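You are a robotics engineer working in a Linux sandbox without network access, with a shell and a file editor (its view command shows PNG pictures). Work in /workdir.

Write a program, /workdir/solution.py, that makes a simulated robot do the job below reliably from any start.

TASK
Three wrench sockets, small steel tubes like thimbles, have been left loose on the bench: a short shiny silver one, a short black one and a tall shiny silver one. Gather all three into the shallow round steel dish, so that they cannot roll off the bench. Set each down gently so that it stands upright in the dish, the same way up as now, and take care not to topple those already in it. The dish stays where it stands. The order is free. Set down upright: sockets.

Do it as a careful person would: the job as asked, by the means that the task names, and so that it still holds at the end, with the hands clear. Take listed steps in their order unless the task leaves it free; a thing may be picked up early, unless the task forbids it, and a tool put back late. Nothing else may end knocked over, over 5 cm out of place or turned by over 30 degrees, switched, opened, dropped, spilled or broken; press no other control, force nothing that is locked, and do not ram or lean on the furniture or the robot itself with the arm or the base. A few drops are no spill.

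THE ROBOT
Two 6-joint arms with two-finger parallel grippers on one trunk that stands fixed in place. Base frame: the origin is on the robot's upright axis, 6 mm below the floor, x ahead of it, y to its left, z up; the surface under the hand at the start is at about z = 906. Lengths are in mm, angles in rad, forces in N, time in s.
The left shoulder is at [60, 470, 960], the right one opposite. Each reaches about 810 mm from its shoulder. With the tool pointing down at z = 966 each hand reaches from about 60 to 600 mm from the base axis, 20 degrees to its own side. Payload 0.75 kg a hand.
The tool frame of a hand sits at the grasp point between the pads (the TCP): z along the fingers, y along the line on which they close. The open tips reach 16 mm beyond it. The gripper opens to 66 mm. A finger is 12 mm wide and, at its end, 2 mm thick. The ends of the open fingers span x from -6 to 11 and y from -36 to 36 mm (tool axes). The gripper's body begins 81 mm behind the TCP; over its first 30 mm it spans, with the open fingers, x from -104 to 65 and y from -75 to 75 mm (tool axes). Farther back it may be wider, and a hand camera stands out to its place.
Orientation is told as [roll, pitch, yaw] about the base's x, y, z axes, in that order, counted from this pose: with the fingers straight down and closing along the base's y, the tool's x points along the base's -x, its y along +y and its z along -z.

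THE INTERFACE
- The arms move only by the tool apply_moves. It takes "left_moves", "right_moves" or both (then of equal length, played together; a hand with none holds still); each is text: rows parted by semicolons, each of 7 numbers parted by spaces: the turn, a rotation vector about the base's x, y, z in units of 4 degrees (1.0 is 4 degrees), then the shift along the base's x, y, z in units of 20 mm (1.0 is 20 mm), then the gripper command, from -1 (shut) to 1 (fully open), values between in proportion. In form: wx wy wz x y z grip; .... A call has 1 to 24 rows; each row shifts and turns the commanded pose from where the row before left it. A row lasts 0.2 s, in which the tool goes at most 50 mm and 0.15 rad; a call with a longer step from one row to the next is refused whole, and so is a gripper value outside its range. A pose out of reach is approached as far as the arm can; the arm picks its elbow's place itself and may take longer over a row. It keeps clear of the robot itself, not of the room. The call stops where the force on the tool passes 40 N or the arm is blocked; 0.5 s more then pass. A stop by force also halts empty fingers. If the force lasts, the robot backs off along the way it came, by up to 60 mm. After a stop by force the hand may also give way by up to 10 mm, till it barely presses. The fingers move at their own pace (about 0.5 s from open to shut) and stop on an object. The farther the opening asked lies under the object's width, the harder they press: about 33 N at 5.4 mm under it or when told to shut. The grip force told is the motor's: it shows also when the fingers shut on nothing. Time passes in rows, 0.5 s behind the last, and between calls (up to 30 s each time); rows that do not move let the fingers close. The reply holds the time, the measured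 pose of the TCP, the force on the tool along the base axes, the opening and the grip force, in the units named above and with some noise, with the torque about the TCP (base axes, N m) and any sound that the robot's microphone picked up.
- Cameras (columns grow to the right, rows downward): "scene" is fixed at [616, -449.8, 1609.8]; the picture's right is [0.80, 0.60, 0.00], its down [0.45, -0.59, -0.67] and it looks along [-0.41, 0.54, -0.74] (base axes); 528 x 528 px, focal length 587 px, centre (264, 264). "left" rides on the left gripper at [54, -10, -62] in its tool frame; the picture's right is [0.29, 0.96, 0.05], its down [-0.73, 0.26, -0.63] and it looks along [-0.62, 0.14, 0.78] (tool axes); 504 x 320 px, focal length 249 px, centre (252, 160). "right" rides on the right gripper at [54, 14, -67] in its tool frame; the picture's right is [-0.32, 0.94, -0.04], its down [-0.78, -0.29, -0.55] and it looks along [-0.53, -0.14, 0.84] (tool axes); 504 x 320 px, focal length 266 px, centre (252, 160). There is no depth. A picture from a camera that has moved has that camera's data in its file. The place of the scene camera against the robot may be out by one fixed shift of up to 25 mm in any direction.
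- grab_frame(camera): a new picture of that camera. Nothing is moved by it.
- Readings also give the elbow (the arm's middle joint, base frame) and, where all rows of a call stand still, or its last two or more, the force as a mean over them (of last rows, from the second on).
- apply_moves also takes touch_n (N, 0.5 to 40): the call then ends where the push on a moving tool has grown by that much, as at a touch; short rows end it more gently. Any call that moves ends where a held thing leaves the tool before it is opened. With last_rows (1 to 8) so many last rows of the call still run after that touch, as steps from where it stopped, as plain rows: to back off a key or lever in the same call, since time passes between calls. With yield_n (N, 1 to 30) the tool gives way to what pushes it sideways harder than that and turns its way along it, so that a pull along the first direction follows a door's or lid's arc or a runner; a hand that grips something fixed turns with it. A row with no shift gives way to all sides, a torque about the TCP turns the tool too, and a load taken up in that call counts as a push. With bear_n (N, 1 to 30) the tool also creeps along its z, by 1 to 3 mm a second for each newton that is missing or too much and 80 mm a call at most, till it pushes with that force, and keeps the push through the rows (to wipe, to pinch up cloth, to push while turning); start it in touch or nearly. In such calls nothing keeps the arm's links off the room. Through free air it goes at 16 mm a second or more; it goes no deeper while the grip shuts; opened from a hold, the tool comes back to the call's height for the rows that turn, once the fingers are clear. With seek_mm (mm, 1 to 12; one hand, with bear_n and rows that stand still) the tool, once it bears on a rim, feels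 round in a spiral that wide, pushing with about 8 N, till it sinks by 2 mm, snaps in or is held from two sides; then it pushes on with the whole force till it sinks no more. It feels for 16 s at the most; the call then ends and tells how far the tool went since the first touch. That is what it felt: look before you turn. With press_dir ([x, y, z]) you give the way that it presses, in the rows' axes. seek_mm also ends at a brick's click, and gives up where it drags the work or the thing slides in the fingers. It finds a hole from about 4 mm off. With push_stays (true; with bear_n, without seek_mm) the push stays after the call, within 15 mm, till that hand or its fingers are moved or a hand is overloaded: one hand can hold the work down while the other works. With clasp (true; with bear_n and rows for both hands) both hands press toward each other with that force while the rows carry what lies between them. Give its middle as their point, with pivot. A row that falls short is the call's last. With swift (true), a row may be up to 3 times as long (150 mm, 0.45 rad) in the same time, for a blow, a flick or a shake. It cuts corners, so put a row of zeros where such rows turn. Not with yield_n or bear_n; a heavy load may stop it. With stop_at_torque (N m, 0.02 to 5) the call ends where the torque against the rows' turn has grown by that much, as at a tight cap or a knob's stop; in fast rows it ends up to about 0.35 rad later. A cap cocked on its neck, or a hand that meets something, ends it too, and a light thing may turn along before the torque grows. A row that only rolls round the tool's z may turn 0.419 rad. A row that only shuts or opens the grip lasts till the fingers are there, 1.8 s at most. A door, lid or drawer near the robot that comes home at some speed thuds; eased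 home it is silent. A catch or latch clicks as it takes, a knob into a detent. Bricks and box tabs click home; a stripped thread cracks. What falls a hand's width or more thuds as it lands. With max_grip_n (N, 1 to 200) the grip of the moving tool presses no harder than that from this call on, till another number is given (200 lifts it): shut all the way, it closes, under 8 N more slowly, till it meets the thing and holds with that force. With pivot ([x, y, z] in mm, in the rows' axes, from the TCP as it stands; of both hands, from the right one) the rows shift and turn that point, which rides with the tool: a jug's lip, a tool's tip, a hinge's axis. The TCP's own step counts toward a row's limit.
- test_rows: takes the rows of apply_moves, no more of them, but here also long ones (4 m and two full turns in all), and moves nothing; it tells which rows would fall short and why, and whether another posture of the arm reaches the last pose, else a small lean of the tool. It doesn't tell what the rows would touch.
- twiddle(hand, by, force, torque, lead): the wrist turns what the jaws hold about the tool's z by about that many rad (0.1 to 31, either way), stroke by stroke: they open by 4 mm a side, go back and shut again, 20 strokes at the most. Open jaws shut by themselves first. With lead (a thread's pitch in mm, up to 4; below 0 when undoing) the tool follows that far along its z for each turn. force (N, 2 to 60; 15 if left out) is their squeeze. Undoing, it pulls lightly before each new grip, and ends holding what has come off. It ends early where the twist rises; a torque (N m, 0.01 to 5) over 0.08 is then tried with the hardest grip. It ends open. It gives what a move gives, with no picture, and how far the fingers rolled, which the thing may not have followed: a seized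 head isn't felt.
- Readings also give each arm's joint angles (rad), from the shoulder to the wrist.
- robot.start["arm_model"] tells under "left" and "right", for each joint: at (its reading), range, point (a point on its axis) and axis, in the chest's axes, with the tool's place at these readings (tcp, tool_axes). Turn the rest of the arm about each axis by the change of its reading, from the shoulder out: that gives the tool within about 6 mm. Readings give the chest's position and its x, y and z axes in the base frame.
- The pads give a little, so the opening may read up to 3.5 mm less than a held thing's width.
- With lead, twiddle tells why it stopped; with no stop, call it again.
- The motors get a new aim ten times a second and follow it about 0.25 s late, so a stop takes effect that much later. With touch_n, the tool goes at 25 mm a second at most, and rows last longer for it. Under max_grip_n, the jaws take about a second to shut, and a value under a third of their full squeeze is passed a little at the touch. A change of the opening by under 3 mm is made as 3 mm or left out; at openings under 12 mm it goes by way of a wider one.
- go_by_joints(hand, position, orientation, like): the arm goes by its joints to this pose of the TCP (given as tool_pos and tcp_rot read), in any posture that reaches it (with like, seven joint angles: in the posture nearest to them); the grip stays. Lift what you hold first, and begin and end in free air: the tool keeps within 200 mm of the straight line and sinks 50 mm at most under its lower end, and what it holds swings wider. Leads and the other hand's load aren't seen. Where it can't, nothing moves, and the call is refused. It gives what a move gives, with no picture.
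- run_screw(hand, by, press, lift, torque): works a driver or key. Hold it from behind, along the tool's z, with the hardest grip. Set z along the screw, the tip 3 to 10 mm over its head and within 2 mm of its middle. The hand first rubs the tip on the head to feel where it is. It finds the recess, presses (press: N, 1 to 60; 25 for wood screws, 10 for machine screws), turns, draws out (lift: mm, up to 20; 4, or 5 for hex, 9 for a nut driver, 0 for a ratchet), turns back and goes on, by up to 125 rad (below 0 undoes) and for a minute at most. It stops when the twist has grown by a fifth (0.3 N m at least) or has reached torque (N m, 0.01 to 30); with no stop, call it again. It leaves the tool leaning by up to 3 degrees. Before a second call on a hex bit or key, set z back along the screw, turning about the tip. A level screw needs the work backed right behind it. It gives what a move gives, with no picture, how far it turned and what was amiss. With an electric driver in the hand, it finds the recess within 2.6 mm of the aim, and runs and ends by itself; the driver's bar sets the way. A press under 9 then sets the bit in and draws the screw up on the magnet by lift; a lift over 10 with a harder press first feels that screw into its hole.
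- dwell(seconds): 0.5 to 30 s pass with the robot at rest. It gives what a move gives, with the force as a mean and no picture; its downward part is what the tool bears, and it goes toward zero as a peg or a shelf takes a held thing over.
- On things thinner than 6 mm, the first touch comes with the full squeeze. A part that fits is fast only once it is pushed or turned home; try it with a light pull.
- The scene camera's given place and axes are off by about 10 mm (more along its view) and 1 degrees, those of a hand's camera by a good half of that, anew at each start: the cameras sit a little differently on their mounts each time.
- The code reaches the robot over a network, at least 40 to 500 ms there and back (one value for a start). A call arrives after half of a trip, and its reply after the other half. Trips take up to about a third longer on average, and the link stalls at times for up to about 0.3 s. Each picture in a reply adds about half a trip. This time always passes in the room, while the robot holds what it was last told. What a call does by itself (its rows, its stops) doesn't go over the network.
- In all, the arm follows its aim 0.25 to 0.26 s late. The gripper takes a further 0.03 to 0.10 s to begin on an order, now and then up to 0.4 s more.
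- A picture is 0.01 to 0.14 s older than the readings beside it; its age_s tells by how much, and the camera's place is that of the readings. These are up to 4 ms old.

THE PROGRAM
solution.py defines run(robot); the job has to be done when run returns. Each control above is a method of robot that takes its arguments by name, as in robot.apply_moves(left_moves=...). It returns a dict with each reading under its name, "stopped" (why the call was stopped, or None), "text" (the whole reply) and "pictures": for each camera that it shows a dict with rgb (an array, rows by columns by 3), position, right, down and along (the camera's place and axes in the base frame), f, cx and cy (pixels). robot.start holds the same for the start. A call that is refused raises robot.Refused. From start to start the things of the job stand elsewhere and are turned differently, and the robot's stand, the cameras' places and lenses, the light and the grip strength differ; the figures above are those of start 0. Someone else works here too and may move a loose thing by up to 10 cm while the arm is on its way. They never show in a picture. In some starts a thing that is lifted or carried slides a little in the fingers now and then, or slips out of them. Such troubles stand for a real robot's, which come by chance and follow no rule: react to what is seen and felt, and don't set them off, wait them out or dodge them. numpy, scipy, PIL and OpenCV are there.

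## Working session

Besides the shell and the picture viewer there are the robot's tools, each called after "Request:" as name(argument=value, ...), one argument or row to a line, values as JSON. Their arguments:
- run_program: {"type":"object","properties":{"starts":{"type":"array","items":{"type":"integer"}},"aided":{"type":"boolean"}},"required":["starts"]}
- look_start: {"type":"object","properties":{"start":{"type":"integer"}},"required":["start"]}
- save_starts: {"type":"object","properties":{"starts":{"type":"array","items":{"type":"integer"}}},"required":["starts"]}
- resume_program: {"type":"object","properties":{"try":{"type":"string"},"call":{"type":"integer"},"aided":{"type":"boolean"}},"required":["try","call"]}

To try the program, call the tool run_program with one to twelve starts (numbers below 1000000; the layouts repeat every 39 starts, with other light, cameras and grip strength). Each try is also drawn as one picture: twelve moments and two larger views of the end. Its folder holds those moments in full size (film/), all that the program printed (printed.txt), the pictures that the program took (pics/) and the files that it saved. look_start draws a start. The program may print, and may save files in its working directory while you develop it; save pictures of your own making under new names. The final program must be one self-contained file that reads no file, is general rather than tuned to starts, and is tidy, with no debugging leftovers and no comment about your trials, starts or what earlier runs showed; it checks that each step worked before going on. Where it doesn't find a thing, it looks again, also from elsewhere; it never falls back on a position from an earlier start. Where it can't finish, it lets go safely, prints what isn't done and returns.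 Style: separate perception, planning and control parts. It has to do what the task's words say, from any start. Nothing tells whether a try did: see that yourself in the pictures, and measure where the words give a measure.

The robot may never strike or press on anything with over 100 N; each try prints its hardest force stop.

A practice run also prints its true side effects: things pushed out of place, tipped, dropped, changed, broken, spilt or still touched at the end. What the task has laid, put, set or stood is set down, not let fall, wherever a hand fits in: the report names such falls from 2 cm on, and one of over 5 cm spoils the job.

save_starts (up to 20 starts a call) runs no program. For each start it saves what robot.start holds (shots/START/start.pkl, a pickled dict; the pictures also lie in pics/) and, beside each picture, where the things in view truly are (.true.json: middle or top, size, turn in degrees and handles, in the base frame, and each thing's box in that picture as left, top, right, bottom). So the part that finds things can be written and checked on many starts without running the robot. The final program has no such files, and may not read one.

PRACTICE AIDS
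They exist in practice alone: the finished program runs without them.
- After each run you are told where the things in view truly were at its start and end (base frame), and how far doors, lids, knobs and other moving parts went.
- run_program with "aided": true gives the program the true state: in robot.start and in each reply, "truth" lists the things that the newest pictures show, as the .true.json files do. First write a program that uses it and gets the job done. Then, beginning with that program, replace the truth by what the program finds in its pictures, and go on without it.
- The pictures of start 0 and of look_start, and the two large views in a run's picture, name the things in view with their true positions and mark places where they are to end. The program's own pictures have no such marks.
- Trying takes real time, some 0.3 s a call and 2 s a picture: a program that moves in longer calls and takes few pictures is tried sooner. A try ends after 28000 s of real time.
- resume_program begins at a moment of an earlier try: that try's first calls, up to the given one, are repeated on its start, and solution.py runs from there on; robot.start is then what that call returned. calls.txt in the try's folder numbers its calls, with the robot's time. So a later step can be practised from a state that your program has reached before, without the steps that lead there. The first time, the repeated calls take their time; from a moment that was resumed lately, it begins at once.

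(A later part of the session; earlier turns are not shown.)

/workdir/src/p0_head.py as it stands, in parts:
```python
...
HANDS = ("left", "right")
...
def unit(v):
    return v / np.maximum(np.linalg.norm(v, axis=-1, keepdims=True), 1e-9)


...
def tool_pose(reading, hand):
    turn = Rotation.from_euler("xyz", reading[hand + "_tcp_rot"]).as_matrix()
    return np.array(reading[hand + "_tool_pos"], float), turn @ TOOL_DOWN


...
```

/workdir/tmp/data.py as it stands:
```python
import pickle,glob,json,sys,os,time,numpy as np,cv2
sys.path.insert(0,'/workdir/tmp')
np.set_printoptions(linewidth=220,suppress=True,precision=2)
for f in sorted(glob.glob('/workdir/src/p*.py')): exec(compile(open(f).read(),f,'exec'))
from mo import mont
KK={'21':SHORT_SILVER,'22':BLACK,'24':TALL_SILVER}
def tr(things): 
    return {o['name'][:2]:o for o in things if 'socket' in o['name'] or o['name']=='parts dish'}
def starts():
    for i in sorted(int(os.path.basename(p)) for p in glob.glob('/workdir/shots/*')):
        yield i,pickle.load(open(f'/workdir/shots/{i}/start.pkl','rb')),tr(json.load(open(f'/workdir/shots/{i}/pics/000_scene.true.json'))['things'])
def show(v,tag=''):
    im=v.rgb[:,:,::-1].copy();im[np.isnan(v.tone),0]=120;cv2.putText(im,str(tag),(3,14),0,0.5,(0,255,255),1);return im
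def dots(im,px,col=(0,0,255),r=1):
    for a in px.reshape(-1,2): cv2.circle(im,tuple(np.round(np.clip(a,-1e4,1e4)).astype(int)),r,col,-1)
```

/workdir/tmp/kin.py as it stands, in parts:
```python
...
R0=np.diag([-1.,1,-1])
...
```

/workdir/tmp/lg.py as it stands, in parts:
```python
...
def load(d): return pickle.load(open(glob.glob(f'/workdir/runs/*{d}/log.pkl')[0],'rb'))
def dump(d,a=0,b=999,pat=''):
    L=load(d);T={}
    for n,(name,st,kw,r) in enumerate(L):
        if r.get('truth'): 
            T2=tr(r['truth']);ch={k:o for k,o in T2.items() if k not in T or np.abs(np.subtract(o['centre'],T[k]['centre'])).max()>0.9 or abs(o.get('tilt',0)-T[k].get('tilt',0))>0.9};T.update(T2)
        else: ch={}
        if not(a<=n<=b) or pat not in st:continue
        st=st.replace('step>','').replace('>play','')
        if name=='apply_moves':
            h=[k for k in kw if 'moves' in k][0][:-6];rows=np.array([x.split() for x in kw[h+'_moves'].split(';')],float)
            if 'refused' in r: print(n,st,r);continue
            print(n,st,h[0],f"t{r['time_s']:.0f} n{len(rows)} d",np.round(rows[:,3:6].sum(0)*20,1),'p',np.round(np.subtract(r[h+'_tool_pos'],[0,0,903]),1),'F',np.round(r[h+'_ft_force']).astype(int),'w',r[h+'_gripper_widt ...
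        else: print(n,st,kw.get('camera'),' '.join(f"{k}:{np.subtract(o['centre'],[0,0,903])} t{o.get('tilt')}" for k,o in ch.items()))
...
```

View /workdir/runs/006_start0/film.png

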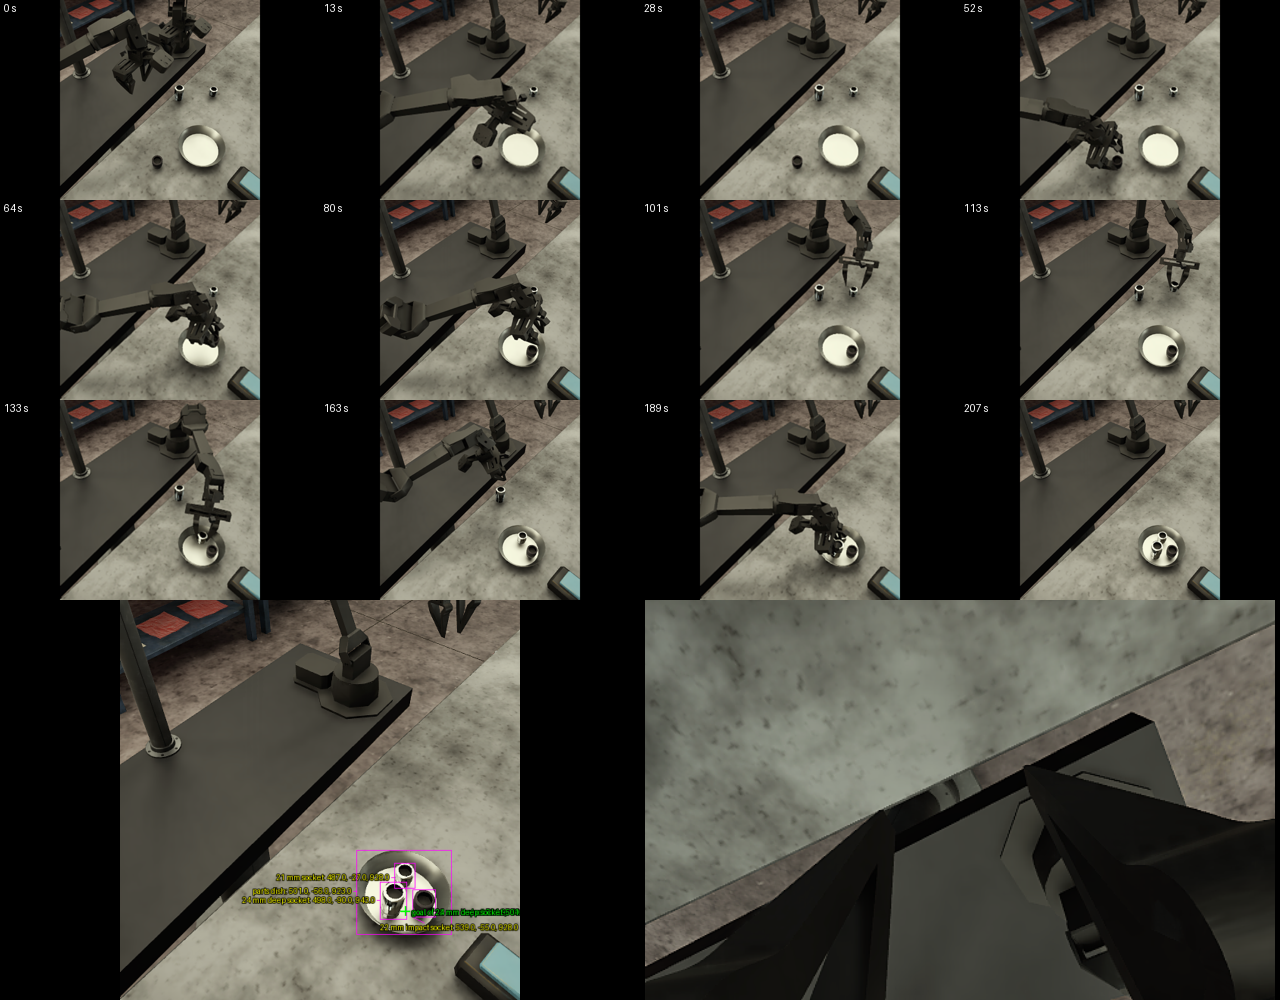

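```bash
cd /workdir/tmp && cat kin.py; cat > sysid.py <<'E'
from lg import *
def fk(m,q):
    R=np.eye(3);t=np.zeros(3);A=[];P=[]
    for a,p,at,qq in zip(m['axis'],m['point'],m['at'],q):
        a=unit(np.array(a,float));p=np.array(p,float);A.append(R@a);P.append(R@p+t);r=Rotation.from_rotvec(a*(qq-at)).as_matrix()
        t=R@(p-r@p)+t;R=R@r
    x=R@np.array(m['tcp'])+t;A=np.array(A)
    return x,R,np.c_[np.cross(A,x-np.array(P)),A].T
def lags(d):
    L=load(d);st=L[0][3];C={h:tool_pose(st,h) for h in HANDS};Q={h:np.array(st[h+'_joint angles']) for h in HANDS};out=[]
    for n,(name,s,kw,r) in enumerate(L):
        if name!='apply_moves':continue
        h=[k for k in kw if 'moves' in k][0][:-6];rows=np.array([x.split() for x in kw[h+'_moves'].split(';')],float);m=st['arm_model'][h]
        p,R=C[h]
        for row in rows: p=p+row[3:6]*20;R=Rotation.from_rotvec(np.radians(row[:3]*4)).as_matrix()@R
        pm,Rm=tool_pose(r,h)
        if r['stopped']: p,R=pm,Rm
        C[h]=p,R;q=np.array(r[h+'_joint angles']);x0,R0,_=fk(m,q);qc=q.copy();I=[0,1,3,4,5,6]
        for _ in range(20):
            x,Rr,J=fk(m,qc);e=np.r_[x0+p-pm-x,Rotation.from_matrix(R@Rm.T@R0@Rr.T).as_rotvec()]
            qc[I]+=.5*np.linalg.solve(J[:,I],e)
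        out.append((n,h,s,q[I],(q-Q[h])[I],(qc-q)[I],p-pm));Q[h]=q
    return out
if __name__=='__main__':
    print(load(sys.argv[1])[0][3]['arm_model']['left'])
    for n,h,s,q,dq,lag,e in lags(sys.argv[1]):
        if int(sys.argv[2])<=n<=int(sys.argv[3]):print(n,h[0],s.split('>')[-3][:6],'q',q[1:5],'dq',np.round(dq*1000).astype(int),'lag',np.round(lag*1000).astype(int),np.round(e))
E
python3 sysid.py 006_start0 58 145
```

```text
import numpy as np
from scipy.spatial.transform import Rotation as Ro
R0=np.diag([-1.,1,-1])
def pose(r,h): return np.array(r[h+'_tool_pos']), Ro.from_euler('xyz',r[h+'_tcp_rot']).as_matrix()@R0
class Kin:
    def __init__(s,start,h):
        m=start['arm_model'][h];s.idx=[0,1,3,4,5,6];c=np.array([0,0,960.])
        s.at=np.array(m['at'])[s.idx];s.P=np.array(m['point'])[s.idx]+c;s.A=np.array(m['axis'])[s.idx];s.t=np.array(m['tcp'])+c;s.R=np.array(m['tool_axes']).T
    def fk(s,q):
        R=np.eye(3);t=np.zeros(3);ax=[];pt=[]
        for a,p,d in zip(s.A,s.P,q-s.at):
            ax.append(R@a);pt.append(R@p+t)
            r=Ro.from_rotvec(a*d).as_matrix();t=t+R@(p-r@p);R=R@r
        p=R@s.t+t;ax=np.array(ax)
        return p,R@s.R,np.vstack([np.cross(ax,p-np.array(pt)).T,ax.T])
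    def ik(s,p,R,q):
        q=np.array(q,float)
        for i in range(8):
            a,b,J=s.fk(q);q+=np.linalg.solve(J,np.r_[p-a,Ro.from_matrix(R@b.T).as_rotvec()])
        return q
{'at': [1.04353, 0.22061, 0.0, 1.07338, 0.00017, 1.85808, 1.04196], 'range': [[-3.05433, 3.05433], [-1.81514, 1.22173], [0.0, 0.0], [0.03491, 3.10669], [-3.05433, 3.05433], [-1.8326, 2.19911], [-3.05433, 3.05433]], 'point': [[60.0, 470.0, -48.1], [60.0, 470.0, 0.0], [60.0, 470.0, 0.0], [122.3, 363.1, 279.7], [219.1, 196.8, 334.4], [267.5, 113.7, 361.7], [266.9, 114.6, 257.0]], 'axis': [[0.0, 0.0, -1.0], [0.8642, 0.5032, 0.0], [0.0, 0.0, 0.0], [0.8642, 0.5032, 0.0], [-0.484, 0.8313, -0.2734], [0.8642, 0.5031, -0.0002], [0.0054, -0.0089, 0.9999]], 'slides': [False, False, False, False, False, False, False], 'tcp': [266.5, 115.5, 162.0], 'tool_axes': [[-1.0, 0.0008, 0.0046], [0.0008, 1.0, 0.0089], [-0.0046, 0.0089, -1.0]]}
58 l hover q [-0.1   1.81  0.41  1.08] dq [ 456  218   85  264 -750 1249] lag [ -6  11  18  29 -23 -29] [ 1. -2. -8.]
59 l hover q [-0.07  1.83  0.35  0.92] dq [  83   33   14  -54 -164  227] lag [ -7  12  18  41 -32 -39] [ 2. -3. -7.]
61 l pick q [0.02 1.84 0.4  0.82] dq [  14   91   14   47 -103  -56] lag [ -5  13  19  53 -29 -56] [ 0. -4. -8.]
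63 l pick q [0.04 1.91 0.5  0.74] dq [ -14   22   70   99  -80 -108] lag [-12  18  14  60 -18 -64] [ 2. -1. -8.]
65 l lower q [0.04 1.93 0.51 0.74] dq [-17   0  16  12   0 -26] lag [-17  10  11  62 -10 -69] [ 2.  0. -4.]
66 l lower q [0.04 1.94 0.53 0.72] dq [ -7   0  16  16 -14 -26] lag [-12  17  10  60 -16 -63] [ 2. -1. -6.]
67 l lower q [0.05 1.94 0.53 0.72] dq [ 0  6  1  4 -6  0] lag [ -9  20  10  61 -17 -66] [ 2. -2. -8.]
69 l lower q [0.08 1.97 0.57 0.67] dq [  0  28  28  36 -50 -47] lag [ -9  20  11  66 -16 -71] [ 1. -2. -8.]
70 l lower q [0.09 1.99 0.59 0.64] dq [  2  14  19  23 -30 -26] lag [ -9  23  10  72 -14 -80] [ 1. -2. -9.]
72 l lower q [0.09 2.   0.6  0.63] dq [  0   1   7   9  -7 -14] lag [-11  24   7  68 -11 -76] [ 2. -2. -8.]
73 l pick q [0.1  2.   0.61 0.63] dq [-2  4  0  8  0 -9] lag [-10  20   8  58 -13 -64] [ 2. -1. -8.]
75 l rise q [0.09 1.96 0.53 0.71] dq [  2 -11 -38 -75  80  94] lag [-10 -21  -7  55  -8 -59] [ 5. -4. 16.]
76 l rise q [0.05 1.94 0.54 0.72] dq [  0 -33 -23  11  11 -10] lag [-13 -22  -6  58  -9 -60] [ 5. -2. 16.]
79 l rise q [0.03 1.9  0.51 0.77] dq [  0 -24 -40 -30  52  45] lag [-12 -22  -6  47  -9 -48] [ 4. -2. 16.]
80 l carry q [0.77 0.71 0.27 1.07] dq [  289   740 -1183  -244   302   518] lag [ -5  -9  19  37 -31 -26] [ 0. -3.  4.]
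82 l lower q [0.77 0.79 0.27 1.04] dq [  0   0  80   3 -31 -10] lag [ -6 -61  33  41 -39 -32] [-1. -1. 33.]
84 l lower q [0.76 0.86 0.28 0.99] dq [  0  -9  63  12 -51 -16] lag [ -7 -61  36  42 -41 -40] [ 0. -1. 31.]
85 l lower q [0.76 0.86 0.29 0.99] dq [ 0  0  7  2 -7 -5] lag [ -9 -54  26  43 -38 -40] [ 2. -1. 31.]
86 l lower q [0.76 0.86 0.29 0.99] dq [0 0 0 2 0 0] lag [-10 -47  15  43 -34 -39] [ 3. -2. 30.]
87 l touch_ q [0.76 0.86 0.29 0.98] dq [-1  0  0  0 -2 -4] lag [ -9 -49  27  42 -42 -39] [ 2. -1. 27.]
88 l touch_ q [0.76 0.87 0.29 0.97] dq [  0   0   5   2 -10  -1] lag [ -9 -47  26  42 -36 -38] [ 2. -1. 26.]
89 l touch_ q [0.76 0.88 0.29 0.96] dq [ 0  0 12  1 -9 -6] lag [ -9 -46  22  43 -34 -38] [ 2. -1. 27.]
90 l touch_ q [0.76 0.89 0.29 0.96] dq [ 0  0  6  2 -7 -1] lag [ -9 -46  23  43 -35 -39] [ 2. -1. 27.]
91 l touch_ q [0.76 0.9  0.29 0.95] dq [ 0  0  8  2 -7 -2] lag [ -9 -46  24  44 -36 -40] [ 2. -1. 26.]
92 l touch_ q [0.76 0.9  0.3  0.94] dq [ 0  0  6  2 -7 -4] lag [ -9 -46  26  45 -38 -42] [ 2. -1. 26.]
93 l touch_ q [0.76 0.91 0.3  0.94] dq [ 0  0  5  1 -9 -3] lag [ -9 -43  26  45 -34 -43] [ 2. -1. 23.]
94 l touch_ q [0.76 0.92 0.3  0.92] dq [  0  -5  12   4 -12  -5] lag [ -9 -37  20  43 -29 -40] [ 2. -1. 21.]
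95 l touch_ q [0.75 0.92 0.3  0.92] dq [ 0 -4  5  2 -7 -2] lag [ -9 -34  22  44 -32 -41] [ 2. -1. 18.]
96 l set_do q [0.75 0.92 0.3  0.92] dq [0 0 0 0 0 0] lag [ -9 -35  14  42 -24 -37] [ 2. -1. 21.]
97 l set_do q [0.75 0.93 0.31 0.92] dq [0 0 2 3 7 0] lag [ -8 -35  13  36 -30 -33] [ 3. -2. 22.]
98 l rise q [0.75 0.8  0.29 1.04] dq [  -2   -3 -124  -19  121   38] lag [ -7 -35  17  28 -32 -25] [ 2. -1. 21.]
99 l rise q [0.79 0.52 0.26 1.25] dq [   0   36 -286  -28  209   67] lag [ -7 -26  56  26 -50 -25] [ 2. -0.  1.]
102 l park q [-0.48  1.82  0.15  1.63] dq [ -810 -1261  1307  -112   381   -53] lag [-17 -30  32  23 -27 -14] [-3. -1. -2.]
103 r hover q [ 0.76  0.48 -0.09  1.46] dq [ 1129  1227 -1316  -118  -194  -117] lag [ -1 -48 102  12 -89  -6] [-1.  3. -1.]
105 r pick q [ 0.71  0.72 -0.1   1.32] dq [ -30  -49  234   -2 -146   -4] lag [ -5 -75  78   7 -81   3] [ 1. -1. 23.]
107 r pick q [ 0.69  0.76 -0.1   1.28] dq [  0 -21  44  -9 -35  16] lag [ -8 -71  72   8 -81  -1] [ 3. -1. 23.]
109 r lower q [ 0.67  0.83 -0.1   1.23] dq [ -1 -17  71   0 -51   5] lag [ -6 -68  68   4 -80   1] [ 2. -0. 22.]
111 r lower q [ 0.67  0.91 -0.11  1.17] dq [  0  -9  72  -3 -64   9] lag [ -6 -62  58   6 -75  -2] [ 3.  1. 22.]
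112 r lower q [ 0.67  0.93 -0.11  1.13] dq [  0   0  28  -2 -34   3] lag [ -6 -57  56   4 -75   1] [ 3.  1. 20.]
113 r lower q [ 0.67  0.95 -0.11  1.12] dq [  0   0  14   0 -13   2] lag [ -8 -56  50   6 -70  -4] [ 4.  1. 21.]
115 r pick q [ 0.66  0.96 -0.12  1.11] dq [ 1 -5 12 -7 -7  7] lag [ -8 -50  38  13 -61 -11] [ 3.  2. 21.]
117 r rise q [ 0.66  0.84 -0.11  1.22] dq [  -1    0 -115    4  109   -9] lag [0 0 0 0 0 0] [0. 0. 0.]
118 r recove q [ 0.66  0.84 -0.12  1.22] dq [ 0  0  0 -4  0  0] lag [ 0 -1  0  4  0  0] [-0.  0.  0.]
119 r rise q [ 0.7   0.61 -0.12  1.41] dq [   0   38 -234    2  182  -21] lag [ 0  5  9  7 -3 -1] [-2.  1. -6.]
121 r hover q [ 0.85  0.28 -0.1   1.59] dq [   5  157 -330   17  187  -26] lag [   8 -132  279    9 -128    9] [-6.  4. -4.]
123 r pick q [ 0.75  0.65 -0.1   1.37] dq [ -18 -106  373    2 -222    4] lag [  2  -4 -56   5  36   4] [-2.  1. 20.]
125 r pick q [ 0.68  0.79 -0.1   1.26] dq [  -3  -68  131   -9 -110   31] lag [  4 -18 -28  -1  19   2] [-2.  1. 20.]
127 r lower q [ 0.65  0.87 -0.11  1.2 ] dq [  0 -30  88  -7 -59  12] lag [  4 -15 -31   5  19  -4] [-3.  2. 19.]
128 r lower q [ 0.65  0.87 -0.11  1.2 ] dq [ 0  0  1 -1 -4  4] lag [  6  -9 -35   6  22  -5] [-4.  3. 17.]
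129 r lower q [ 0.65  0.88 -0.12  1.19] dq [ 2  0  6 -2 -8  3] lag [  6  -7 -35   5  23  -4] [-4.  3. 16.]
131 r lower q [ 0.65  0.95 -0.12  1.12] dq [  1   0  71  -2 -65   7] lag [  5 -12 -37   5  24  -5] [-3.  4. 19.]
132 r lower q [ 0.65  0.96 -0.12  1.11] dq [  0   0   9   0 -14   0] lag [  4  -7 -36   5  24  -4] [-2.  3. 16.]
133 r lower q [ 0.65  0.97 -0.12  1.1 ] dq [ -1   0  12   0 -10   0] lag [  4  -8 -34   4  21  -4] [-2.  3. 16.]
135 r pick q [ 0.65  0.99 -0.12  1.09] dq [  0  -5  14  -2 -14   4] lag [  4   0 -55   5  39  -7] [-1.  4. 18.]
137 r rise q [ 0.65  0.87 -0.12  1.2 ] dq [  -2    0 -113    4  111  -13] lag [  4   5 -56   9  36 -10] [-3.  4. 15.]
140 r rise q [ 0.65  0.78 -0.11  1.28] dq [  0   0 -98   3  82  -8] lag [  4  24 -64   8  40 -10] [-2.  4.  6.]
141 r carry q [ 0.55  1.02 -0.1   1.19] dq [-398 -101  250   13  -92   -7] lag [  6 -25 -25   1  19  -4] [-3.  2. 22.]
143 r lower q [ 0.53  1.05 -0.09  1.18] dq [-24 -16  24   8  -9 -25] lag [  5 -31 -16   1  12  -3] [-3.  2. 23.]
145 r lower q [ 0.53  1.09 -0.09  1.13] dq [ -4   0  45   2 -52  -1] lag [  6 -27  -6  -1   6   3] [-3.  2. 18.]
```

Request:
run_program(
  starts=[1,3,4,5,6,7,8,9,10,11,12,15],
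  aided=true,
)

```text
start 1: the program ran to its end; ended at 211 s after 153 calls; force stops 0; side effects: none; picture: runs/007_start1/film.png
truly, at the start (base frame, mm): 21 mm socket middle [411.0, 108.0, 919.0], turned -162.0 degrees; parts dish middle [536.0, 71.0, 917.0], turned -7.0 degrees; 22 mm impact socket middle [408.0, -21.0, 919.0], turned 176.0 degrees; 24 mm deep socket middle [365.0, 35.0, 933.0], turned -98.0 degrees
truly, at the end (base frame, mm): 21 mm socket middle [569.0, 62.0, 923.0], turned -154.0 degrees; parts dish middle [536.0, 71.0, 917.0], turned -7.0 degrees; 22 mm impact socket middle [530.0, 101.0, 923.0], turned -178.0 degrees; 24 mm deep socket middle [518.0, 48.0, 937.0], turned -92.0 degrees; rubber mallet middle [495.0, -606.0, 930.0], turned -60.0 degrees
truly, parts that move: bulb test button slides from 0 (shut) to 4 (open) mm: -0 at the start, -0 to -0 on the way, -0 at the end
Looking again: the tall silver socket is not where it was.

start 3: the program ran to its end; ended at 169 s after 143 calls; force stops 0; side effects: none; picture: runs/007_start3/film.png
truly, at the start (base frame, mm): 21 mm socket middle [490.0, 291.0, 918.0], turned -63.0 degrees; parts dish middle [578.0, 109.0, 917.0], turned -164.0 degrees; 22 mm impact socket middle [420.0, -33.0, 918.0], turned 106.0 degrees; 24 mm deep socket middle [384.0, 158.0, 933.0], turned -148.0 degrees
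truly, at the end (base frame, mm): 21 mm socket middle [593.0, 81.0, 922.0], turned -66.0 degrees; parts dish middle [580.0, 110.0, 917.0], turned -165.0 degrees; 22 mm impact socket middle [551.0, 108.0, 922.0], turned 134.0 degrees; 24 mm deep socket middle [595.0, 137.0, 937.0], turned -126.0 degrees
truly, parts that move: vent button slides from 0 (shut) to 4 (open) mm: -0 at the start, -0 to -0 on the way, -0 at the end

start 4: the program ran to its end; ended at 317 s after 200 calls; force stops 0; side effects: none; picture: runs/007_start4/film.png
truly, at the start (base frame, mm): 21 mm socket middle [402.0, 188.0, 919.0], turned 15.0 degrees; parts dish middle [525.0, 92.0, 917.0], turned 96.0 degrees; 22 mm impact socket middle [390.0, -117.0, 919.0], turned -179.0 degrees; 24 mm deep socket middle [308.0, 84.0, 934.0], turned -85.0 degrees; radiator cap middle [666.0, 13.0, 909.0], turned -76.0 degrees
truly, at the end (base frame, mm): 21 mm socket middle [497.0, 100.0, 923.0], turned 13.0 degrees; parts dish middle [525.0, 92.0, 917.0], turned 96.0 degrees; 22 mm impact socket middle [533.0, 63.0, 923.0], turned -160.0 degrees; 24 mm deep socket middle [547.0, 112.0, 938.0], turned -63.0 degrees
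truly, parts that move: bulb test button slides from 0 (shut) to 4 (open) mm: -0 at the start, -0 to -0 on the way, -0 at the end; spark button slides from 0 (shut) to 4 (open) mm: -0 at the start, -0 to -0 on the way, -0 at the end
Looking again: the black socket is not where it was.
Looking again: the short silver socket is not where it was.

start 5: the program ran to its end; ended at 193 s after 154 calls; force stops 0; side effects: none; picture: runs/007_start5/film.png
truly, at the start (base frame, mm): 21 mm socket middle [417.0, 280.0, 910.0], turned 4.0 degrees; parts dish middle [488.0, 61.0, 909.0], turned 12.0 degrees; 22 mm impact socket middle [527.0, -84.0, 910.0], turned 135.0 degrees; 24 mm deep socket middle [303.0, 103.0, 925.0], turned 108.0 degrees
truly, at the end (base frame, mm): 21 mm socket middle [478.0, 89.0, 914.0], turned -20.0 degrees; parts dish middle [488.0, 61.0, 909.0], turned 12.0 degrees; 22 mm impact socket middle [468.0, 40.0, 914.0], turned 152.0 degrees; 24 mm deep socket middle [520.0, 50.0, 929.0], turned 109.0 degrees
truly, parts that move: bulb test button slides from 0 (shut) to 4 (open) mm: -0 at the start, -0 to -0 on the way, -0 at the end
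Looking again: the tall silver socket is not where it was.

start 6: the program ran to its end; ended at 241 s after 173 calls; force stops 0; side effects: none; picture: runs/007_start6/film.png
truly, at the start (base frame, mm): 21 mm socket middle [477.0, 210.0, 914.0], turned 3.0 degrees; parts dish middle [520.0, 46.0, 913.0], turned -79.0 degrees; 22 mm impact socket middle [470.0, -101.0, 914.0], turned -80.0 degrees; 24 mm deep socket middle [368.0, 186.0, 929.0], turned -111.0 degrees
truly, at the end (base frame, mm): 21 mm socket middle [490.0, 53.0, 918.0], turned -6.0 degrees; parts dish middle [520.0, 46.0, 913.0], turned -79.0 degrees; 22 mm impact socket middle [539.0, 16.0, 918.0], turned -55.0 degrees; 24 mm deep socket middle [547.0, 71.0, 933.0], turned -95.0 degrees
truly, parts that move: vent button slides from 0 (shut) to 4 (open) mm: -0 at the start, -0 to -0 on the way, -0 at the end
Looking again: the black socket is not where it was.
Looking again: the black socket is not where it was.

start 7: the program ran to its end; ended at 234 s after 206 calls; force stops 0; side effects: none; picture: runs/007_start7/film.png
truly, at the start (base frame, mm): 21 mm socket middle [380.0, 226.0, 922.0], turned -30.0 degrees; parts dish middle [519.0, 160.0, 920.0], turned -154.0 degrees; 22 mm impact socket middle [512.0, -85.0, 922.0], turned 77.0 degrees; 24 mm deep socket middle [303.0, 77.0, 937.0], turned 9.0 degrees
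truly, at the end (base frame, mm): 21 mm socket middle [496.0, 144.0, 926.0], turned 9.0 degrees; parts dish middle [519.0, 159.0, 920.0], turned -154.0 degrees; 22 mm impact socket middle [521.0, 188.0, 926.0], turned 76.0 degrees; 24 mm deep socket middle [546.0, 140.0, 941.0], turned 34.0 degrees
truly, parts that move: bulb test button slides from 0 (shut) to 4 (open) mm: -0 at the start, -0 to -0 on the way, -0 at the end; vent button slides from 0 (shut) to 4 (open) mm: -0 at the start, -0 to -0 on the way, -0 at the end; spark button slides from 0 (shut) to 4 (open) mm: -0 at the start, -0 to -0 on the way, -0 at the end

start 8: the program crashed; ended at 224 s after 196 calls; force stops 9, the hardest at 40 N; side effects: none; picture: runs/007_start8/film.png
truly, at the start (base frame, mm): 21 mm socket middle [483.0, 193.0, 914.0], turned 66.0 degrees; parts dish middle [549.0, 79.0, 914.0], turned 177.0 degrees; 22 mm impact socket middle [436.0, -86.0, 914.0], turned 31.0 degrees; 24 mm deep socket middle [353.0, 31.0, 929.0], turned -11.0 degrees; radiator cap middle [676.0, 197.0, 904.0], turned -42.0 degrees
truly, at the end (base frame, mm): 21 mm socket middle [517.0, 80.0, 919.0], turned 68.0 degrees; parts dish middle [549.0, 79.0, 914.0], turned 177.0 degrees; 22 mm impact socket middle [461.0, -61.0, 914.0], turned 36.0 degrees; 24 mm deep socket middle [353.0, 31.0, 929.0], turned -11.0 degrees; tool battery middle [713.0, 24.0, 929.0], turned -125.0 degrees; rubber mallet middle [633.0, -470.0, 926.0], turned -133.0 degrees
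truly, parts that move: bulb test button slides from 0 (shut) to 4 (open) mm: -0 at the start, -0 to -0 on the way, -0 at the end
imit at 40 N (the readings are from after the stop); the commanded pose is now the measured one.
Looking again: the left arm was stopped: stopped in row 3 (left hand): the force on the tool passed its limit at 40 N (the readings are from after the stop); the commanded pose is now the measured one.
Looking again: the left arm was stopped: stopped in row 3 (left hand): the force on the tool passed its limit at 40 N (the readings are from after the stop); the commanded pose is now the measured one.
Looking again: the left arm was stopped: stopped in row 3 (left hand): the force on the tool passed its limit at 40 N (the readings are from after the stop); the commanded pose is now the measured one.
Looking again: the left arm does not get to its aim.
Traceback (most recent call last):
  File "solution.py", line 1136, in work
    if self.step():
       ~~~~~~~~~^^
  File "solution.py", line 1128, in step
    self.pick(arm, transfer)
    ~~~~~~~~~^^^^^^^^^^^^^^^
  File "solution.py", line 1044, in pick
    arm.lower(PAD_MIDDLE, socket.top + 18 * UP, 3)
    ~~~~~~~~~^^^^^^^^^^^^^^^^^^^^^^^^^^^^^^^^^^^^^
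  File "solution.py", line 930, in lower
    raise Setback(f"the {self.hand} arm does not get to its aim")
<run_path>.Setback: the left arm does not get to its aim

During handling of the above exception, another exception occurred:

Traceback (most recent call last):
  File "solution.py", line 1179, in run
    _job_run(recorder)
    ~~~~~~~~^^^^^^^^^^
  File "solution.py", line 1147, in run
    Job(robot).work()
    ~~~~~~~~~~~~~~~^^
  File "solution.py", line 1140, in work
    self.recover()
    ~~~~~~~~~~~~^^
  File "solution.py", line 1114, in recover
    arm.rise(TRAVEL_HEIGHT)
    ~~~~~~~~^^^^^^^^^^^^^^^
  File "solution.py", line 902, in rise
    self.move(goal)
    ~~~~~~~~~^^^^^^
  File "solution.py", line 894, in move
    self.play((tools[1:] * tools[:-1].inv()).as_rotvec(), np.diff(way.position, axis=0))
    ~~~~~~~~~^^^^^^^^^^^^^^^^^^^^^^^^^^^^^^^^^^^^^^^^^^^^^^^^^^^^^^^^^^^^^^^^^^^^^^^^^^^
  File "solution.py", line 867, in play
    raise Setback(f"the {self.hand} arm was stopped: {reply['stopped']}")
<run_path>.Setback: the left arm was stopped: stopped in row 3 (left hand): the arm was blocked; the commanded pose is now the measured one

start 9: the program ran to its end; ended at 199 s after 155 calls; force stops 0; side effects: none; picture: runs/007_start9/film.png
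truly, at the start (base frame, mm): 21 mm socket middle [509.0, 165.0, 914.0], turned -122.0 degrees; parts dish middle [501.0, 46.0, 913.0], turned -62.0 degrees; 22 mm impact socket middle [403.0, -215.0, 914.0], turned 8.0 degrees; 24 mm deep socket middle [348.0, 62.0, 929.0], turned -176.0 degrees; shop sponge middle [543.0, 948.0, 914.0]; tool battery middle [646.0, -264.0, 929.0], turned -72.0 degrees
truly, at the end (base frame, mm): 21 mm socket middle [481.0, 67.0, 918.0], turned -123.0 degrees; parts dish middle [501.0, 46.0, 913.0], turned -62.0 degrees; 22 mm impact socket middle [495.0, 16.0, 918.0], turned 18.0 degrees; 24 mm deep socket middle [534.0, 54.0, 933.0], turned -172.0 degrees; rubber mallet middle [480.0, -600.0, 925.0], turned -120.0 degrees; tool battery middle [646.0, -264.0, 929.0], turned -72.0 degrees
truly, parts that move: vent button slides from 0 (shut) to 4 (open) mm: -0 at the start, -0 to -0 on the way, -0 at the end

start 10: the program crashed; ended at 269 s after 259 calls; force stops 3, the hardest at 40 N; side effects: parts dish was pushed out of place; impact socket is still touched; parts dish is still touched; picture: runs/007_start10/film.png
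truly, at the start (base frame, mm): 21 mm socket middle [463.0, 241.0, 916.0], turned -58.0 degrees; parts dish middle [555.0, 102.0, 915.0], turned 166.0 degrees; 22 mm impact socket middle [579.0, -43.0, 916.0], turned 44.0 degrees; 24 mm deep socket middle [419.0, 82.0, 931.0], turned -77.0 degrees
truly, at the end (base frame, mm): 21 mm socket middle [619.0, 114.0, 920.0], turned -75.0 degrees; parts dish middle [610.0, 146.0, 915.0], turned 151.0 degrees; 22 mm impact socket middle [527.0, 101.0, 932.0], turned 54.0 degrees; 24 mm deep socket middle [636.0, 170.0, 935.0], turned -78.0 degrees; radiator cap middle [702.0, 102.0, 906.0], turned -64.0 degrees; tool battery middle [692.0, -73.0, 931.0], turned -57.0 degrees; tool battery middle [678.0, -215.0, 931.0], turned -108.0 degrees
Looking again: the short silver socket is not where it was.
Looking again: the right arm was stopped: stopped in row 4 (right hand): the force on the tool passed its limit at 40 N (the readings are from after the stop); the commanded pose is now the measured one.
Looking again: the right arm was stopped: stopped in row 4 (right hand): the force on the tool passed its limit at 40 N (the readings are from after the stop); the commanded pose is now the measured one.
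Looking again: the right arm was stopped: stopped in row 2 (right hand): the force on the tool passed its limit at 40 N (the readings are from after the stop); the commanded pose is now the measured one.
Looking again: the dish is not where it was.
Traceback (most recent call last):
  File "solution.py", line 1136, in work
    if self.step():
       ~~~~~~~~~^^
  File "solution.py", line 1130, in step
    self.set_down(arm, transfer)
    ~~~~~~~~~~~~~^^^^^^^^^^^^^^^
  File "solution.py", line 1088, in set_down
    raise Setback("the dish is not where it was")
<run_path>.Setback: the dish is not where it was

During handling of the above exception, another exception occurred:

Traceback (most recent call last):
  File "solution.py", line 1179, in run
    _job_run(recorder)
    ~~~~~~~~^^^^^^^^^^
  File "solution.py", line 1147, in run
    Job(robot).work()
    ~~~~~~~~~~~~~~~^^
  File "solution.py", line 1140, in work
    self.recover()
    ~~~~~~~~~~~~^^
  File "solution.py", line 1110, in recover
    arm.touch_down(self.bench.ground(arm.held.base))
    ~~~~~~~~~~~~~~^^^^^^^^^^^^^^^^^^^^^^^^^^^^^^^^^^
  File "solution.py", line 942, in touch_down
    raise Setback("the socket found no footing where it was expected")
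<run_path>.Setback: the socket found no footing where it was expected

start 11: the program ran to its end; ended at 142 s after 131 calls; force stops 0; side effects: none; picture: runs/007_start11/film.png
truly, at the start (base frame, mm): 21 mm socket middle [591.0, 160.0, 924.0], turned 97.0 degrees; parts dish middle [506.0, 54.0, 923.0], turned -109.0 degrees; 22 mm impact socket middle [474.0, -127.0, 924.0], turned 126.0 degrees; 24 mm deep socket middle [369.0, 82.0, 939.0], turned 170.0 degrees; tool battery middle [669.0, -189.0, 939.0], turned -119.0 degrees
truly, at the end (base frame, mm): 21 mm socket middle [488.0, 85.0, 928.0], turned 105.0 degrees; parts dish middle [506.0, 54.0, 923.0], turned -109.0 degrees; 22 mm impact socket middle [490.0, 27.0, 928.0], turned 127.0 degrees; 24 mm deep socket middle [543.0, 63.0, 943.0], turned -167.0 degrees
truly, parts that move: bulb test button slides from 0 (shut) to 4 (open) mm: -0 at the start, -0 to -0 on the way, -0 at the end

start 12: the program ran to its end; ended at 181 s after 154 calls; force stops 0; side effects: none; picture: runs/007_start12/film.png
truly, at the start (base frame, mm): 21 mm socket middle [474.0, 175.0, 926.0], turned -7.0 degrees; parts dish middle [390.0, -6.0, 924.0], turned 59.0 degrees; 22 mm impact socket middle [538.0, -140.0, 926.0], turned 146.0 degrees; 24 mm deep socket middle [416.0, 139.0, 940.0], turned -94.0 degrees; tool battery middle [648.0, -142.0, 940.0], turned -88.0 degrees
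truly, at the end (base frame, mm): 21 mm socket middle [389.0, 22.0, 930.0], turned -35.0 degrees; parts dish middle [390.0, -7.0, 924.0], turned 59.0 degrees; 22 mm impact socket middle [363.0, -21.0, 930.0], turned 167.0 degrees; 24 mm deep socket middle [417.0, -24.0, 944.0], turned -102.0 degrees; tool battery middle [669.0, -305.0, 940.0], turned -134.0 degrees
truly, parts that move: vent button slides from 0 (shut) to 4 (open) mm: -0 at the start, -0 to -0 on the way, -0 at the end

start 15: the program ran to its end; ended at 353 s after 257 calls; force stops 2, the hardest at 40 N; side effects: deep socket tipped; mm socket tipped; picture: runs/007_start15/film.png
truly, at the start (base frame, mm): 21 mm socket middle [512.0, 155.0, 920.0], turned 145.0 degrees; parts dish middle [545.0, -109.0, 918.0], turned -12.0 degrees; 22 mm impact socket middle [517.0, -241.0, 920.0], turned 76.0 degrees; 24 mm deep socket middle [455.0, 89.0, 935.0], turned 6.0 degrees; tool battery middle [643.0, -341.0, 935.0], turned -102.0 degrees; tool battery middle [695.0, -219.0, 935.0], turned -96.0 degrees; radiator cap middle [691.0, -39.0, 910.0], turned -101.0 degrees
truly, at the end (base frame, mm): 21 mm socket middle [523.0, 190.0, 918.0], turned 165.0 degrees; parts dish middle [545.0, -109.0, 918.0], turned -12.0 degrees; 22 mm impact socket middle [563.0, -83.0, 924.0], turned 80.0 degrees; 24 mm deep socket middle [550.0, 101.0, 920.0], turned 168.0 degrees; tool battery middle [643.0, -341.0, 935.0], turned -102.0 degrees
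truly, parts that move: vent button slides from 0 (shut) to 4 (open) mm: -0 at the start, -0 to -0 on the way, -0 at the end; bulb test button slides from 0 (shut) to 4 (open) mm: -0 at the start, -0 to -0 on the way, -0 at the end
Looking again: the black socket is not where it was.
Looking again: the right arm was stopped: stopped in row 5 (right hand): the force on the tool passed its limit at 40 N (the readings are from after the stop); the commanded pose is now the measured one.
Looking again: the right arm was stopped: stopped in row 5 (right hand): the force on the tool passed its limit at 40 N (the readings are from after the stop); the commanded pose is now the measured one.
Looking again: the right arm was stopped: stopped in row 3 (right hand): the held thing left the tool; the commanded pose is now the measured one.
Looking again: the short silver socket is not where it was.
Looking again: the short silver socket is not where it was.
Looking again: the short silver socket is not where it was.
Looking again: the short silver socket is not where it was.
Looking again: the short silver socket is not where it was.
Not done: the tall silver socket does not stand in the dish.
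```

```bash
cd /workdir/tmp && sed -i "s/r\['stopped'\] or ''/(r['stopped'] or '')[10:70]/" lg.py && cat > stops.py <<'E'
from sysid import *
rows=[]
for d in sorted(glob.glob('/workdir/runs/00[67]_*')):
    d=os.path.basename(d);L=load(d);F=[]
    for n,(name,s,kw,r) in enumerate(L):
        if name!='apply_moves':continue
        h=[k for k in kw if 'moves' in k][0][:-6];q=r[h+'_joint angles'];f=np.linalg.norm(r[h+'_ft_force']);F.append((h=='left',q[3],f))
        if r['stopped']: print(d,n,s.replace('>play',''),h[0],'elbow',q[3],np.round(np.subtract(r[h+'_tool_pos'],[0,0,903])),r[h+'_ft_force'],r['stopped'][10:55])
    F=np.array(F)
    print(d,'max|F| by elbow',[[int(F[(F[:,0]==l)&(F[:,1]>a)&(F[:,1]<=b),2].max(initial=0)) for a,b in((0,.4),(.4,.55),(.55,.7),(.7,.85),(.85,1),(1,1.3),(1.3,3))] for l in (1,0)])
E
python3 stops.py
```

```text
006_start0 117 step>carry>rise>move r elbow 0.845 [315.  85.  96.] [2.5, 8.6, 3.4]  row 4 (right hand): the held thing left the 
006_start0 max|F| by elbow [[0, 32, 0, 35, 34, 0, 11], [22, 28, 34, 34, 31, 27, 13]]
006_start2 max|F| by elbow [[0, 32, 0, 36, 33, 18, 21], [0, 0, 0, 0, 0, 0, 0]]
007_start1 max|F| by elbow [[0, 34, 35, 35, 35, 25, 20], [0, 0, 0, 0, 0, 0, 11]]
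007_start10 130 step>carry>move r elbow 0.623 [561. -30.  37.] [-26.5, -25.7, -8.1]  row 4 (right hand): the force on the tool pa
007_start10 157 step>carry>move r elbow 0.648 [548. -23.  50.] [-23.1, -26.0, -7.9]  row 4 (right hand): the force on the tool pa
007_start10 176 step>pick>lower>shift r elbow 0.586 [549. -24.  36.] [-21.6, -25.7, -5.9]  row 2 (right hand): the force on the tool pa
007_start10 max|F| by elbow [[0, 35, 37, 37, 33, 36, 23], [26, 38, 37, 37, 23, 31, 15]]
007_start11 max|F| by elbow [[0, 35, 35, 38, 34, 26, 18], [0, 0, 34, 35, 28, 0, 19]]
007_start12 max|F| by elbow [[0, 0, 0, 33, 30, 26, 20], [0, 0, 0, 0, 31, 29, 21]]
007_start15 79 step>carry>move r elbow 0.695 [462.  73. 101.] [-23.5, -26.3, -11.5]  row 5 (right hand): the force on the tool pa
007_start15 109 step>carry>move r elbow 0.686 [471.  54. 100.] [-22.4, -25.7, -11.8]  row 5 (right hand): the force on the tool pa
007_start15 137 step>carry>rise>move r elbow 0.586 [471.  53. 135.] [-2.0, -2.0, -2.0]  row 3 (right hand): the held thing left the 
007_start15 max|F| by elbow [[0, 0, 0, 33, 31, 24, 17], [0, 32, 39, 37, 31, 24, 21]]
007_start3 max|F| by elbow [[15, 33, 35, 33, 34, 0, 15], [0, 0, 0, 0, 0, 0, 0]]
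007_start4 max|F| by elbow [[17, 30, 21, 35, 32, 23, 15], [0, 0, 0, 19, 12, 25, 15]]
007_start5 max|F| by elbow [[0, 0, 37, 35, 33, 29, 18], [0, 0, 0, 14, 31, 26, 16]]
007_start6 max|F| by elbow [[0, 33, 35, 32, 33, 28, 17], [0, 0, 0, 0, 0, 8, 15]]
007_start7 max|F| by elbow [[0, 0, 33, 14, 34, 27, 17], [0, 0, 25, 32, 33, 18, 16]]
007_start8 80 step>carry>move l elbow 0.653 [452. -65.  66.] [-24.0, 25.6, -9.1]  row 5 (left hand): the force on the tool pas
007_start8 96 step>pick>move l elbow 0.613 [451. -69.  74.] [-16.7, 17.9, -7.5]  row 3 (left hand): the force on the tool pas
007_start8 107 step>pick>lower>shift l elbow 0.576 [450. -67.  30.] [-20.2, 22.9, -5.0]  row 2 (left hand): the force on the tool pas
007_start8 119 step>pick>lower>shift l elbow 0.579 [448. -68.  55.] [-15.4, 18.8, -8.4]  row 2 (left hand): the force on the tool pas
007_start8 140 step>carry>move l elbow 0.522 [462. -54.  48.] [-25.0, 27.2, -7.9]  row 5 (left hand): the force on the tool pas
007_start8 155 step>pick>move l elbow 0.543 [462. -59.  88.] [16.2, -18.8, 6.8]  row 3 (left hand): the force on the tool pas
007_start8 160 step>pick>move l elbow 0.538 [462. -57.  72.] [8.5, -10.4, 3.5]  row 3 (left hand): the force on the tool pas
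007_start8 166 step>pick>move l elbow 0.552 [461. -59.  92.] [17.1, -19.9, 7.4]  row 3 (left hand): the force on the tool pas
007_start8 171 step>pick>move l elbow 0.515 [463. -59.  62.] [12.0, -13.6, 4.0]  row 3 (left hand): the force on the tool pas
007_start8 196 recover>rise>move l elbow 0.035 [465. -60.  86.] [11.2, -14.4, 6.1]  row 3 (left hand): the arm was blocked; the 
007_start8 max|F| by elbow [[32, 39, 36, 36, 30, 27, 20], [0, 0, 0, 0, 0, 0, 14]]
007_start9 max|F| by elbow [[0, 12, 36, 38, 38, 27, 19], [0, 0, 27, 30, 32, 0, 13]]
```

```bash
cd /workdir/tmp && cat > lag2.py <<'E'
from sysid import *
for d in sorted(glob.glob('/workdir/runs/00[67]_*')):
    d=os.path.basename(d);L=load(d);X=[];stopped=set()
    for n,h,s,q,dq,lag,e in lags(d):
        r=L[n][3]
        if r['stopped']:stopped.add(h)
        if h in stopped or abs(dq[0])>0.06:continue
        rad=np.hypot(r[h+'_tool_pos'][0]-60,abs(r[h+'_tool_pos'][1]-(470 if h=='left' else -470)))
        X.append((h=='left',rad,dq[1],e[2]/rad*1000,r[h+'_grasp_force']>10,'touch' in s))
    X=np.array(X);o=d[4:]
    for l in (1,0):
        for far in (0,1):
            o+=' |'+'RL'[l]+'nf'[far]
            for sg in (-1,1):
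                m=(X[:,0]==l)&((X[:,1]>540)==far)&(X[:,2]*sg>0.006)&(X[:,5]==0)
                o+=f' {X[m,3].min():3.0f}..{X[m,3].max():3.0f}' if m.any() else '     -   '
    print(o)
E
python3 lag2.py; python3 lg.py 007_start10 195 225; python3 lg.py 007_start15 133 150
```

```text
start0 |Ln  35.. 36 -19..-17 |Lf  48.. 48   2..  2 |Rn -14.. 34 -23..-16 |Rf  35.. 38  -0.. 15
start2 |Ln  31.. 48 -15..  9 |Lf  46.. 47  15.. 33 |Rn     -        -    |Rf     -        -   
start1 |Ln  30.. 54 -11.. -5 |Lf  12.. 42   5.. 16 |Rn     -        -    |Rf     -        -   
start10 |Ln  -1.. 55 -12.. -4 |Lf  -2.. 52  -4.. 12 |Rn -20..-20     -    |Rf     -     -6..  7
start11 |Ln  49.. 50 -14.. -9 |Lf   6.. 41   2..  5 |Rn  42.. 42 -17..-13 |Rf  42.. 45 -11..-11
start12 |Ln  43.. 46 -12..  1 |Lf  36.. 36  -3.. 14 |Rn -14..-14     -    |Rf  38.. 42  -9.. -9
start15 |Ln     -     -1.. -1 |Lf     -      3..  4 |Rn  36.. 38 -15..-12 |Rf  38.. 38  -0.. 17
start3 |Ln  -6.. 48 -13.. -8 |Lf  50.. 50  -3..  8 |Rn     -        -    |Rf     -        -   
start4 |Ln  78.. 90  32.. 78 |Lf  38.. 83   2.. 40 |Rn -26.. 24 -26..-25 |Rf  42.. 44  -6.. -6
start5 |Ln  33.. 46 -18..-13 |Lf  37.. 44  -4..  6 |Rn -29..-29     -    |Rf  44.. 47 -15..-12
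start6 |Ln  40.. 43 -12.. -7 |Lf  37.. 54  -2.. 18 |Rn     -        -    |Rf  35.. 35 -16..-16
start7 |Ln   3.. 54 -14..  8 |Lf  46.. 46  -1..  5 |Rn -20..-20     -    |Rf  36.. 50 -12..-10
start8 |Ln  -9.. 47 -12..-10 |Lf     -     -3.. 29 |Rn     -        -    |Rf     -        -   
start9 |Ln  47.. 52 -14.. -8 |Lf  40.. 51  -9..  5 |Rn  31.. 34 -19..-17 |Rf  42.. 42     -   
195 pick>sight>look right 
196 pick>set_opening r t200 n2 d [0. 0. 0.] p [549.  -22.4  21.5] F [ 1  2 -1] w 30.7  
197 pick>check_load>look right 
198 carry>rise>move r t202 n4 d [ 0.  0. 32.] p [549.4 -21.8  58.2] F [-21 -21  -8] w 30.7  
199 carry>check_load>look right 
200 carry>scene_view scene 
201 carry>move r t205 n8 d [-93.1  40.5 -11.1] p [456.7  17.5  31.3] F [16 28 -1] w 30.7  
202 set_down>check_load>look right 
203 set_down>lower>shift r t206 n1 d [-0.4  1.6  0. ] p [456.1  18.5  31.1] F [ 3  4 -6] w 30.7  
204 set_down>check_load>look right 
205 set_down>touch_down>shift r t207 n1 d [ 0.   0.  -2.5] p [456.1  18.5  31.2] F [ 6  8 -3] w 30.7  
206 set_down>touch_down>shift r t207 n1 d [ 0.   0.  -2.5] p [456.3  18.6  30.5] F [14 23 -1] w 30.7  
207 set_down>touch_down>shift r t208 n1 d [ 0.   0.  -2.5] p [455.8  19.3  30.2] F [13 21  0] w 30.7  
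208 set_down>shift r t209 n1 d [0. 0. 3.] p [455.6  19.1  29.7] F [ 3  5 -6] w 30.7  
209 set_down>set_opening r t210 n2 d [0. 0. 0.] p [455.5  19.   29.7] F [ 2  0 -6] w 43.7  
210 set_down>rise>move r t211 n3 d [ 0.   0.  40.9] p [456.4  20.2  65.5] F [-1 -2 -9] w 43.7  
211 set_down>rise>move r t212 n2 d [-0.9 -1.2  5.1] p [455.1  20.8  74.1] F [12 21  1] w 43.7  
212 set_down>rise>move r t213 n3 d [ 0.   0.  43.8] p [454.9  21.8 124.7] F [ -8 -12 -10] w 43.7  
213 set_down>look right 
214 locate_sockets>scene_view scene 
215 use>park>rise>move r t216 n2 d [0.  0.  7.7] p [455.   21.1 141.7] F [ -9 -15  -9] w 43.7  
216 use>park>move r t221 n21 d [-159.8 -467.6   69.2] p [ 298.8 -446.   224.1] F [8 4 3] w 43.7  
217 pick>hover>park>move l t226 n24 d [-1.7  0.9 -5.5] p [296.9 445.3 221.7] F [-11   0 -12] w 59.2  
218 pick>hover>park>move l t231 n24 d [-2.7  1.5 -8.9] p [298.3 446.6 211.3] F [11 -4 10] w 59.2  
219 pick>hover>park>move l t234 n12 d [-0.5  0.2 -1.5] p [297.4 446.8 209.7] F [11 -1  8] w 59.2  
220 pick>hover>move l t239 n19 d [ 164.6 -425.5  -78.4] p [459.9  22.9 126.8] F [ 4 -4  6] w 59.2  
221 pick>sight>look left 
222 pick>move l t240 n3 d [  6.9 -15.6 -38.6] p [466.1   8.6  94.8] F [ 5 -6  8] w 59.2  
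223 pick>sight>look left 
224 pick>move l t242 n3 d [ -1.2  -3.8 -32. ] p [465.    3.8  62.7] F [ 5 -6  7] w 59.2  
225 pick>sight>look left 
133 pick>check_load>look right 
134 carry>rise>move r t136 n4 d [ 0.  0. 32.] p [471.1  51.9  98.4] F [-16 -16 -11] w 35.4  
135 carry>check_load>look right 24:[471.  56.  70.] t0
136 carry>scene_view scene 24:[471.  56.  71.] t0
137 carry>rise>move r t139 n3 d [ 0.   0.  18.5] p [471.3  53.  135.1] F [-2 -2 -2] w 0.0  row 3 (right hand): the held thing left the tool; the comma 
138 recover>set_opening r t140 n2 d [0. 0. 0.] p [471.3  53.  135.1] F [-5 -5 -3] w 48.0  
139 locate_sockets>scene_view scene 
140 locate_sockets>search_views>park_all>park>move r t146 n22 d [-176.4 -499.6   80.3] p [ 297.7 -447.3  229.5] F [11  2  7] w 48.0  
141 locate_sockets>search_views>scene_view scene 
142 locate_sockets>search_views>view_from_above>hover>move l t152 n24 d [  97.  -179.    -3.5] p [392.3 272.5 207.2] F [-11   7  -7] w 66.0  
143 locate_sockets>search_views>view_from_above>hover>move l t154 n4 d [ 5.1 -9.3 -0.2] p [397.5 262.4 206.7] F [-12   7  -9] w 66.0  
144 locate_sockets>search_views>view_from_above>look left 
145 locate_sockets>search_views>view_from_above>hover>move l t156 n8 d [  82.7 -162.1    3.3] p [483.2  99.5 208.2] F [-22  16 -14] w 66.0  
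146 locate_sockets>search_views>view_from_above>look left 
147 locate_sockets>search_views>view_from_above>hover>move l t158 n7 d [-143.   -19.7    1.8] p [343.9  75.1 199.4] F [ 15 -16  10] w 66.0  
148 locate_sockets>search_views>view_from_above>look left 
149 locate_sockets>search_views>nearest_arm>use>park>move l t163 n16 d [-48.7 371.2  10.5] p [294.5 448.8 225. ] F [11 -1  9] w 66.0  
150 locate_sockets>search_views>view_from_above>hover>move r t166 n11 d [102.3 227.3 -14.1] p [ 393.8 -225.2  210.4] F [-12  -7  -9] w 48.0  
```

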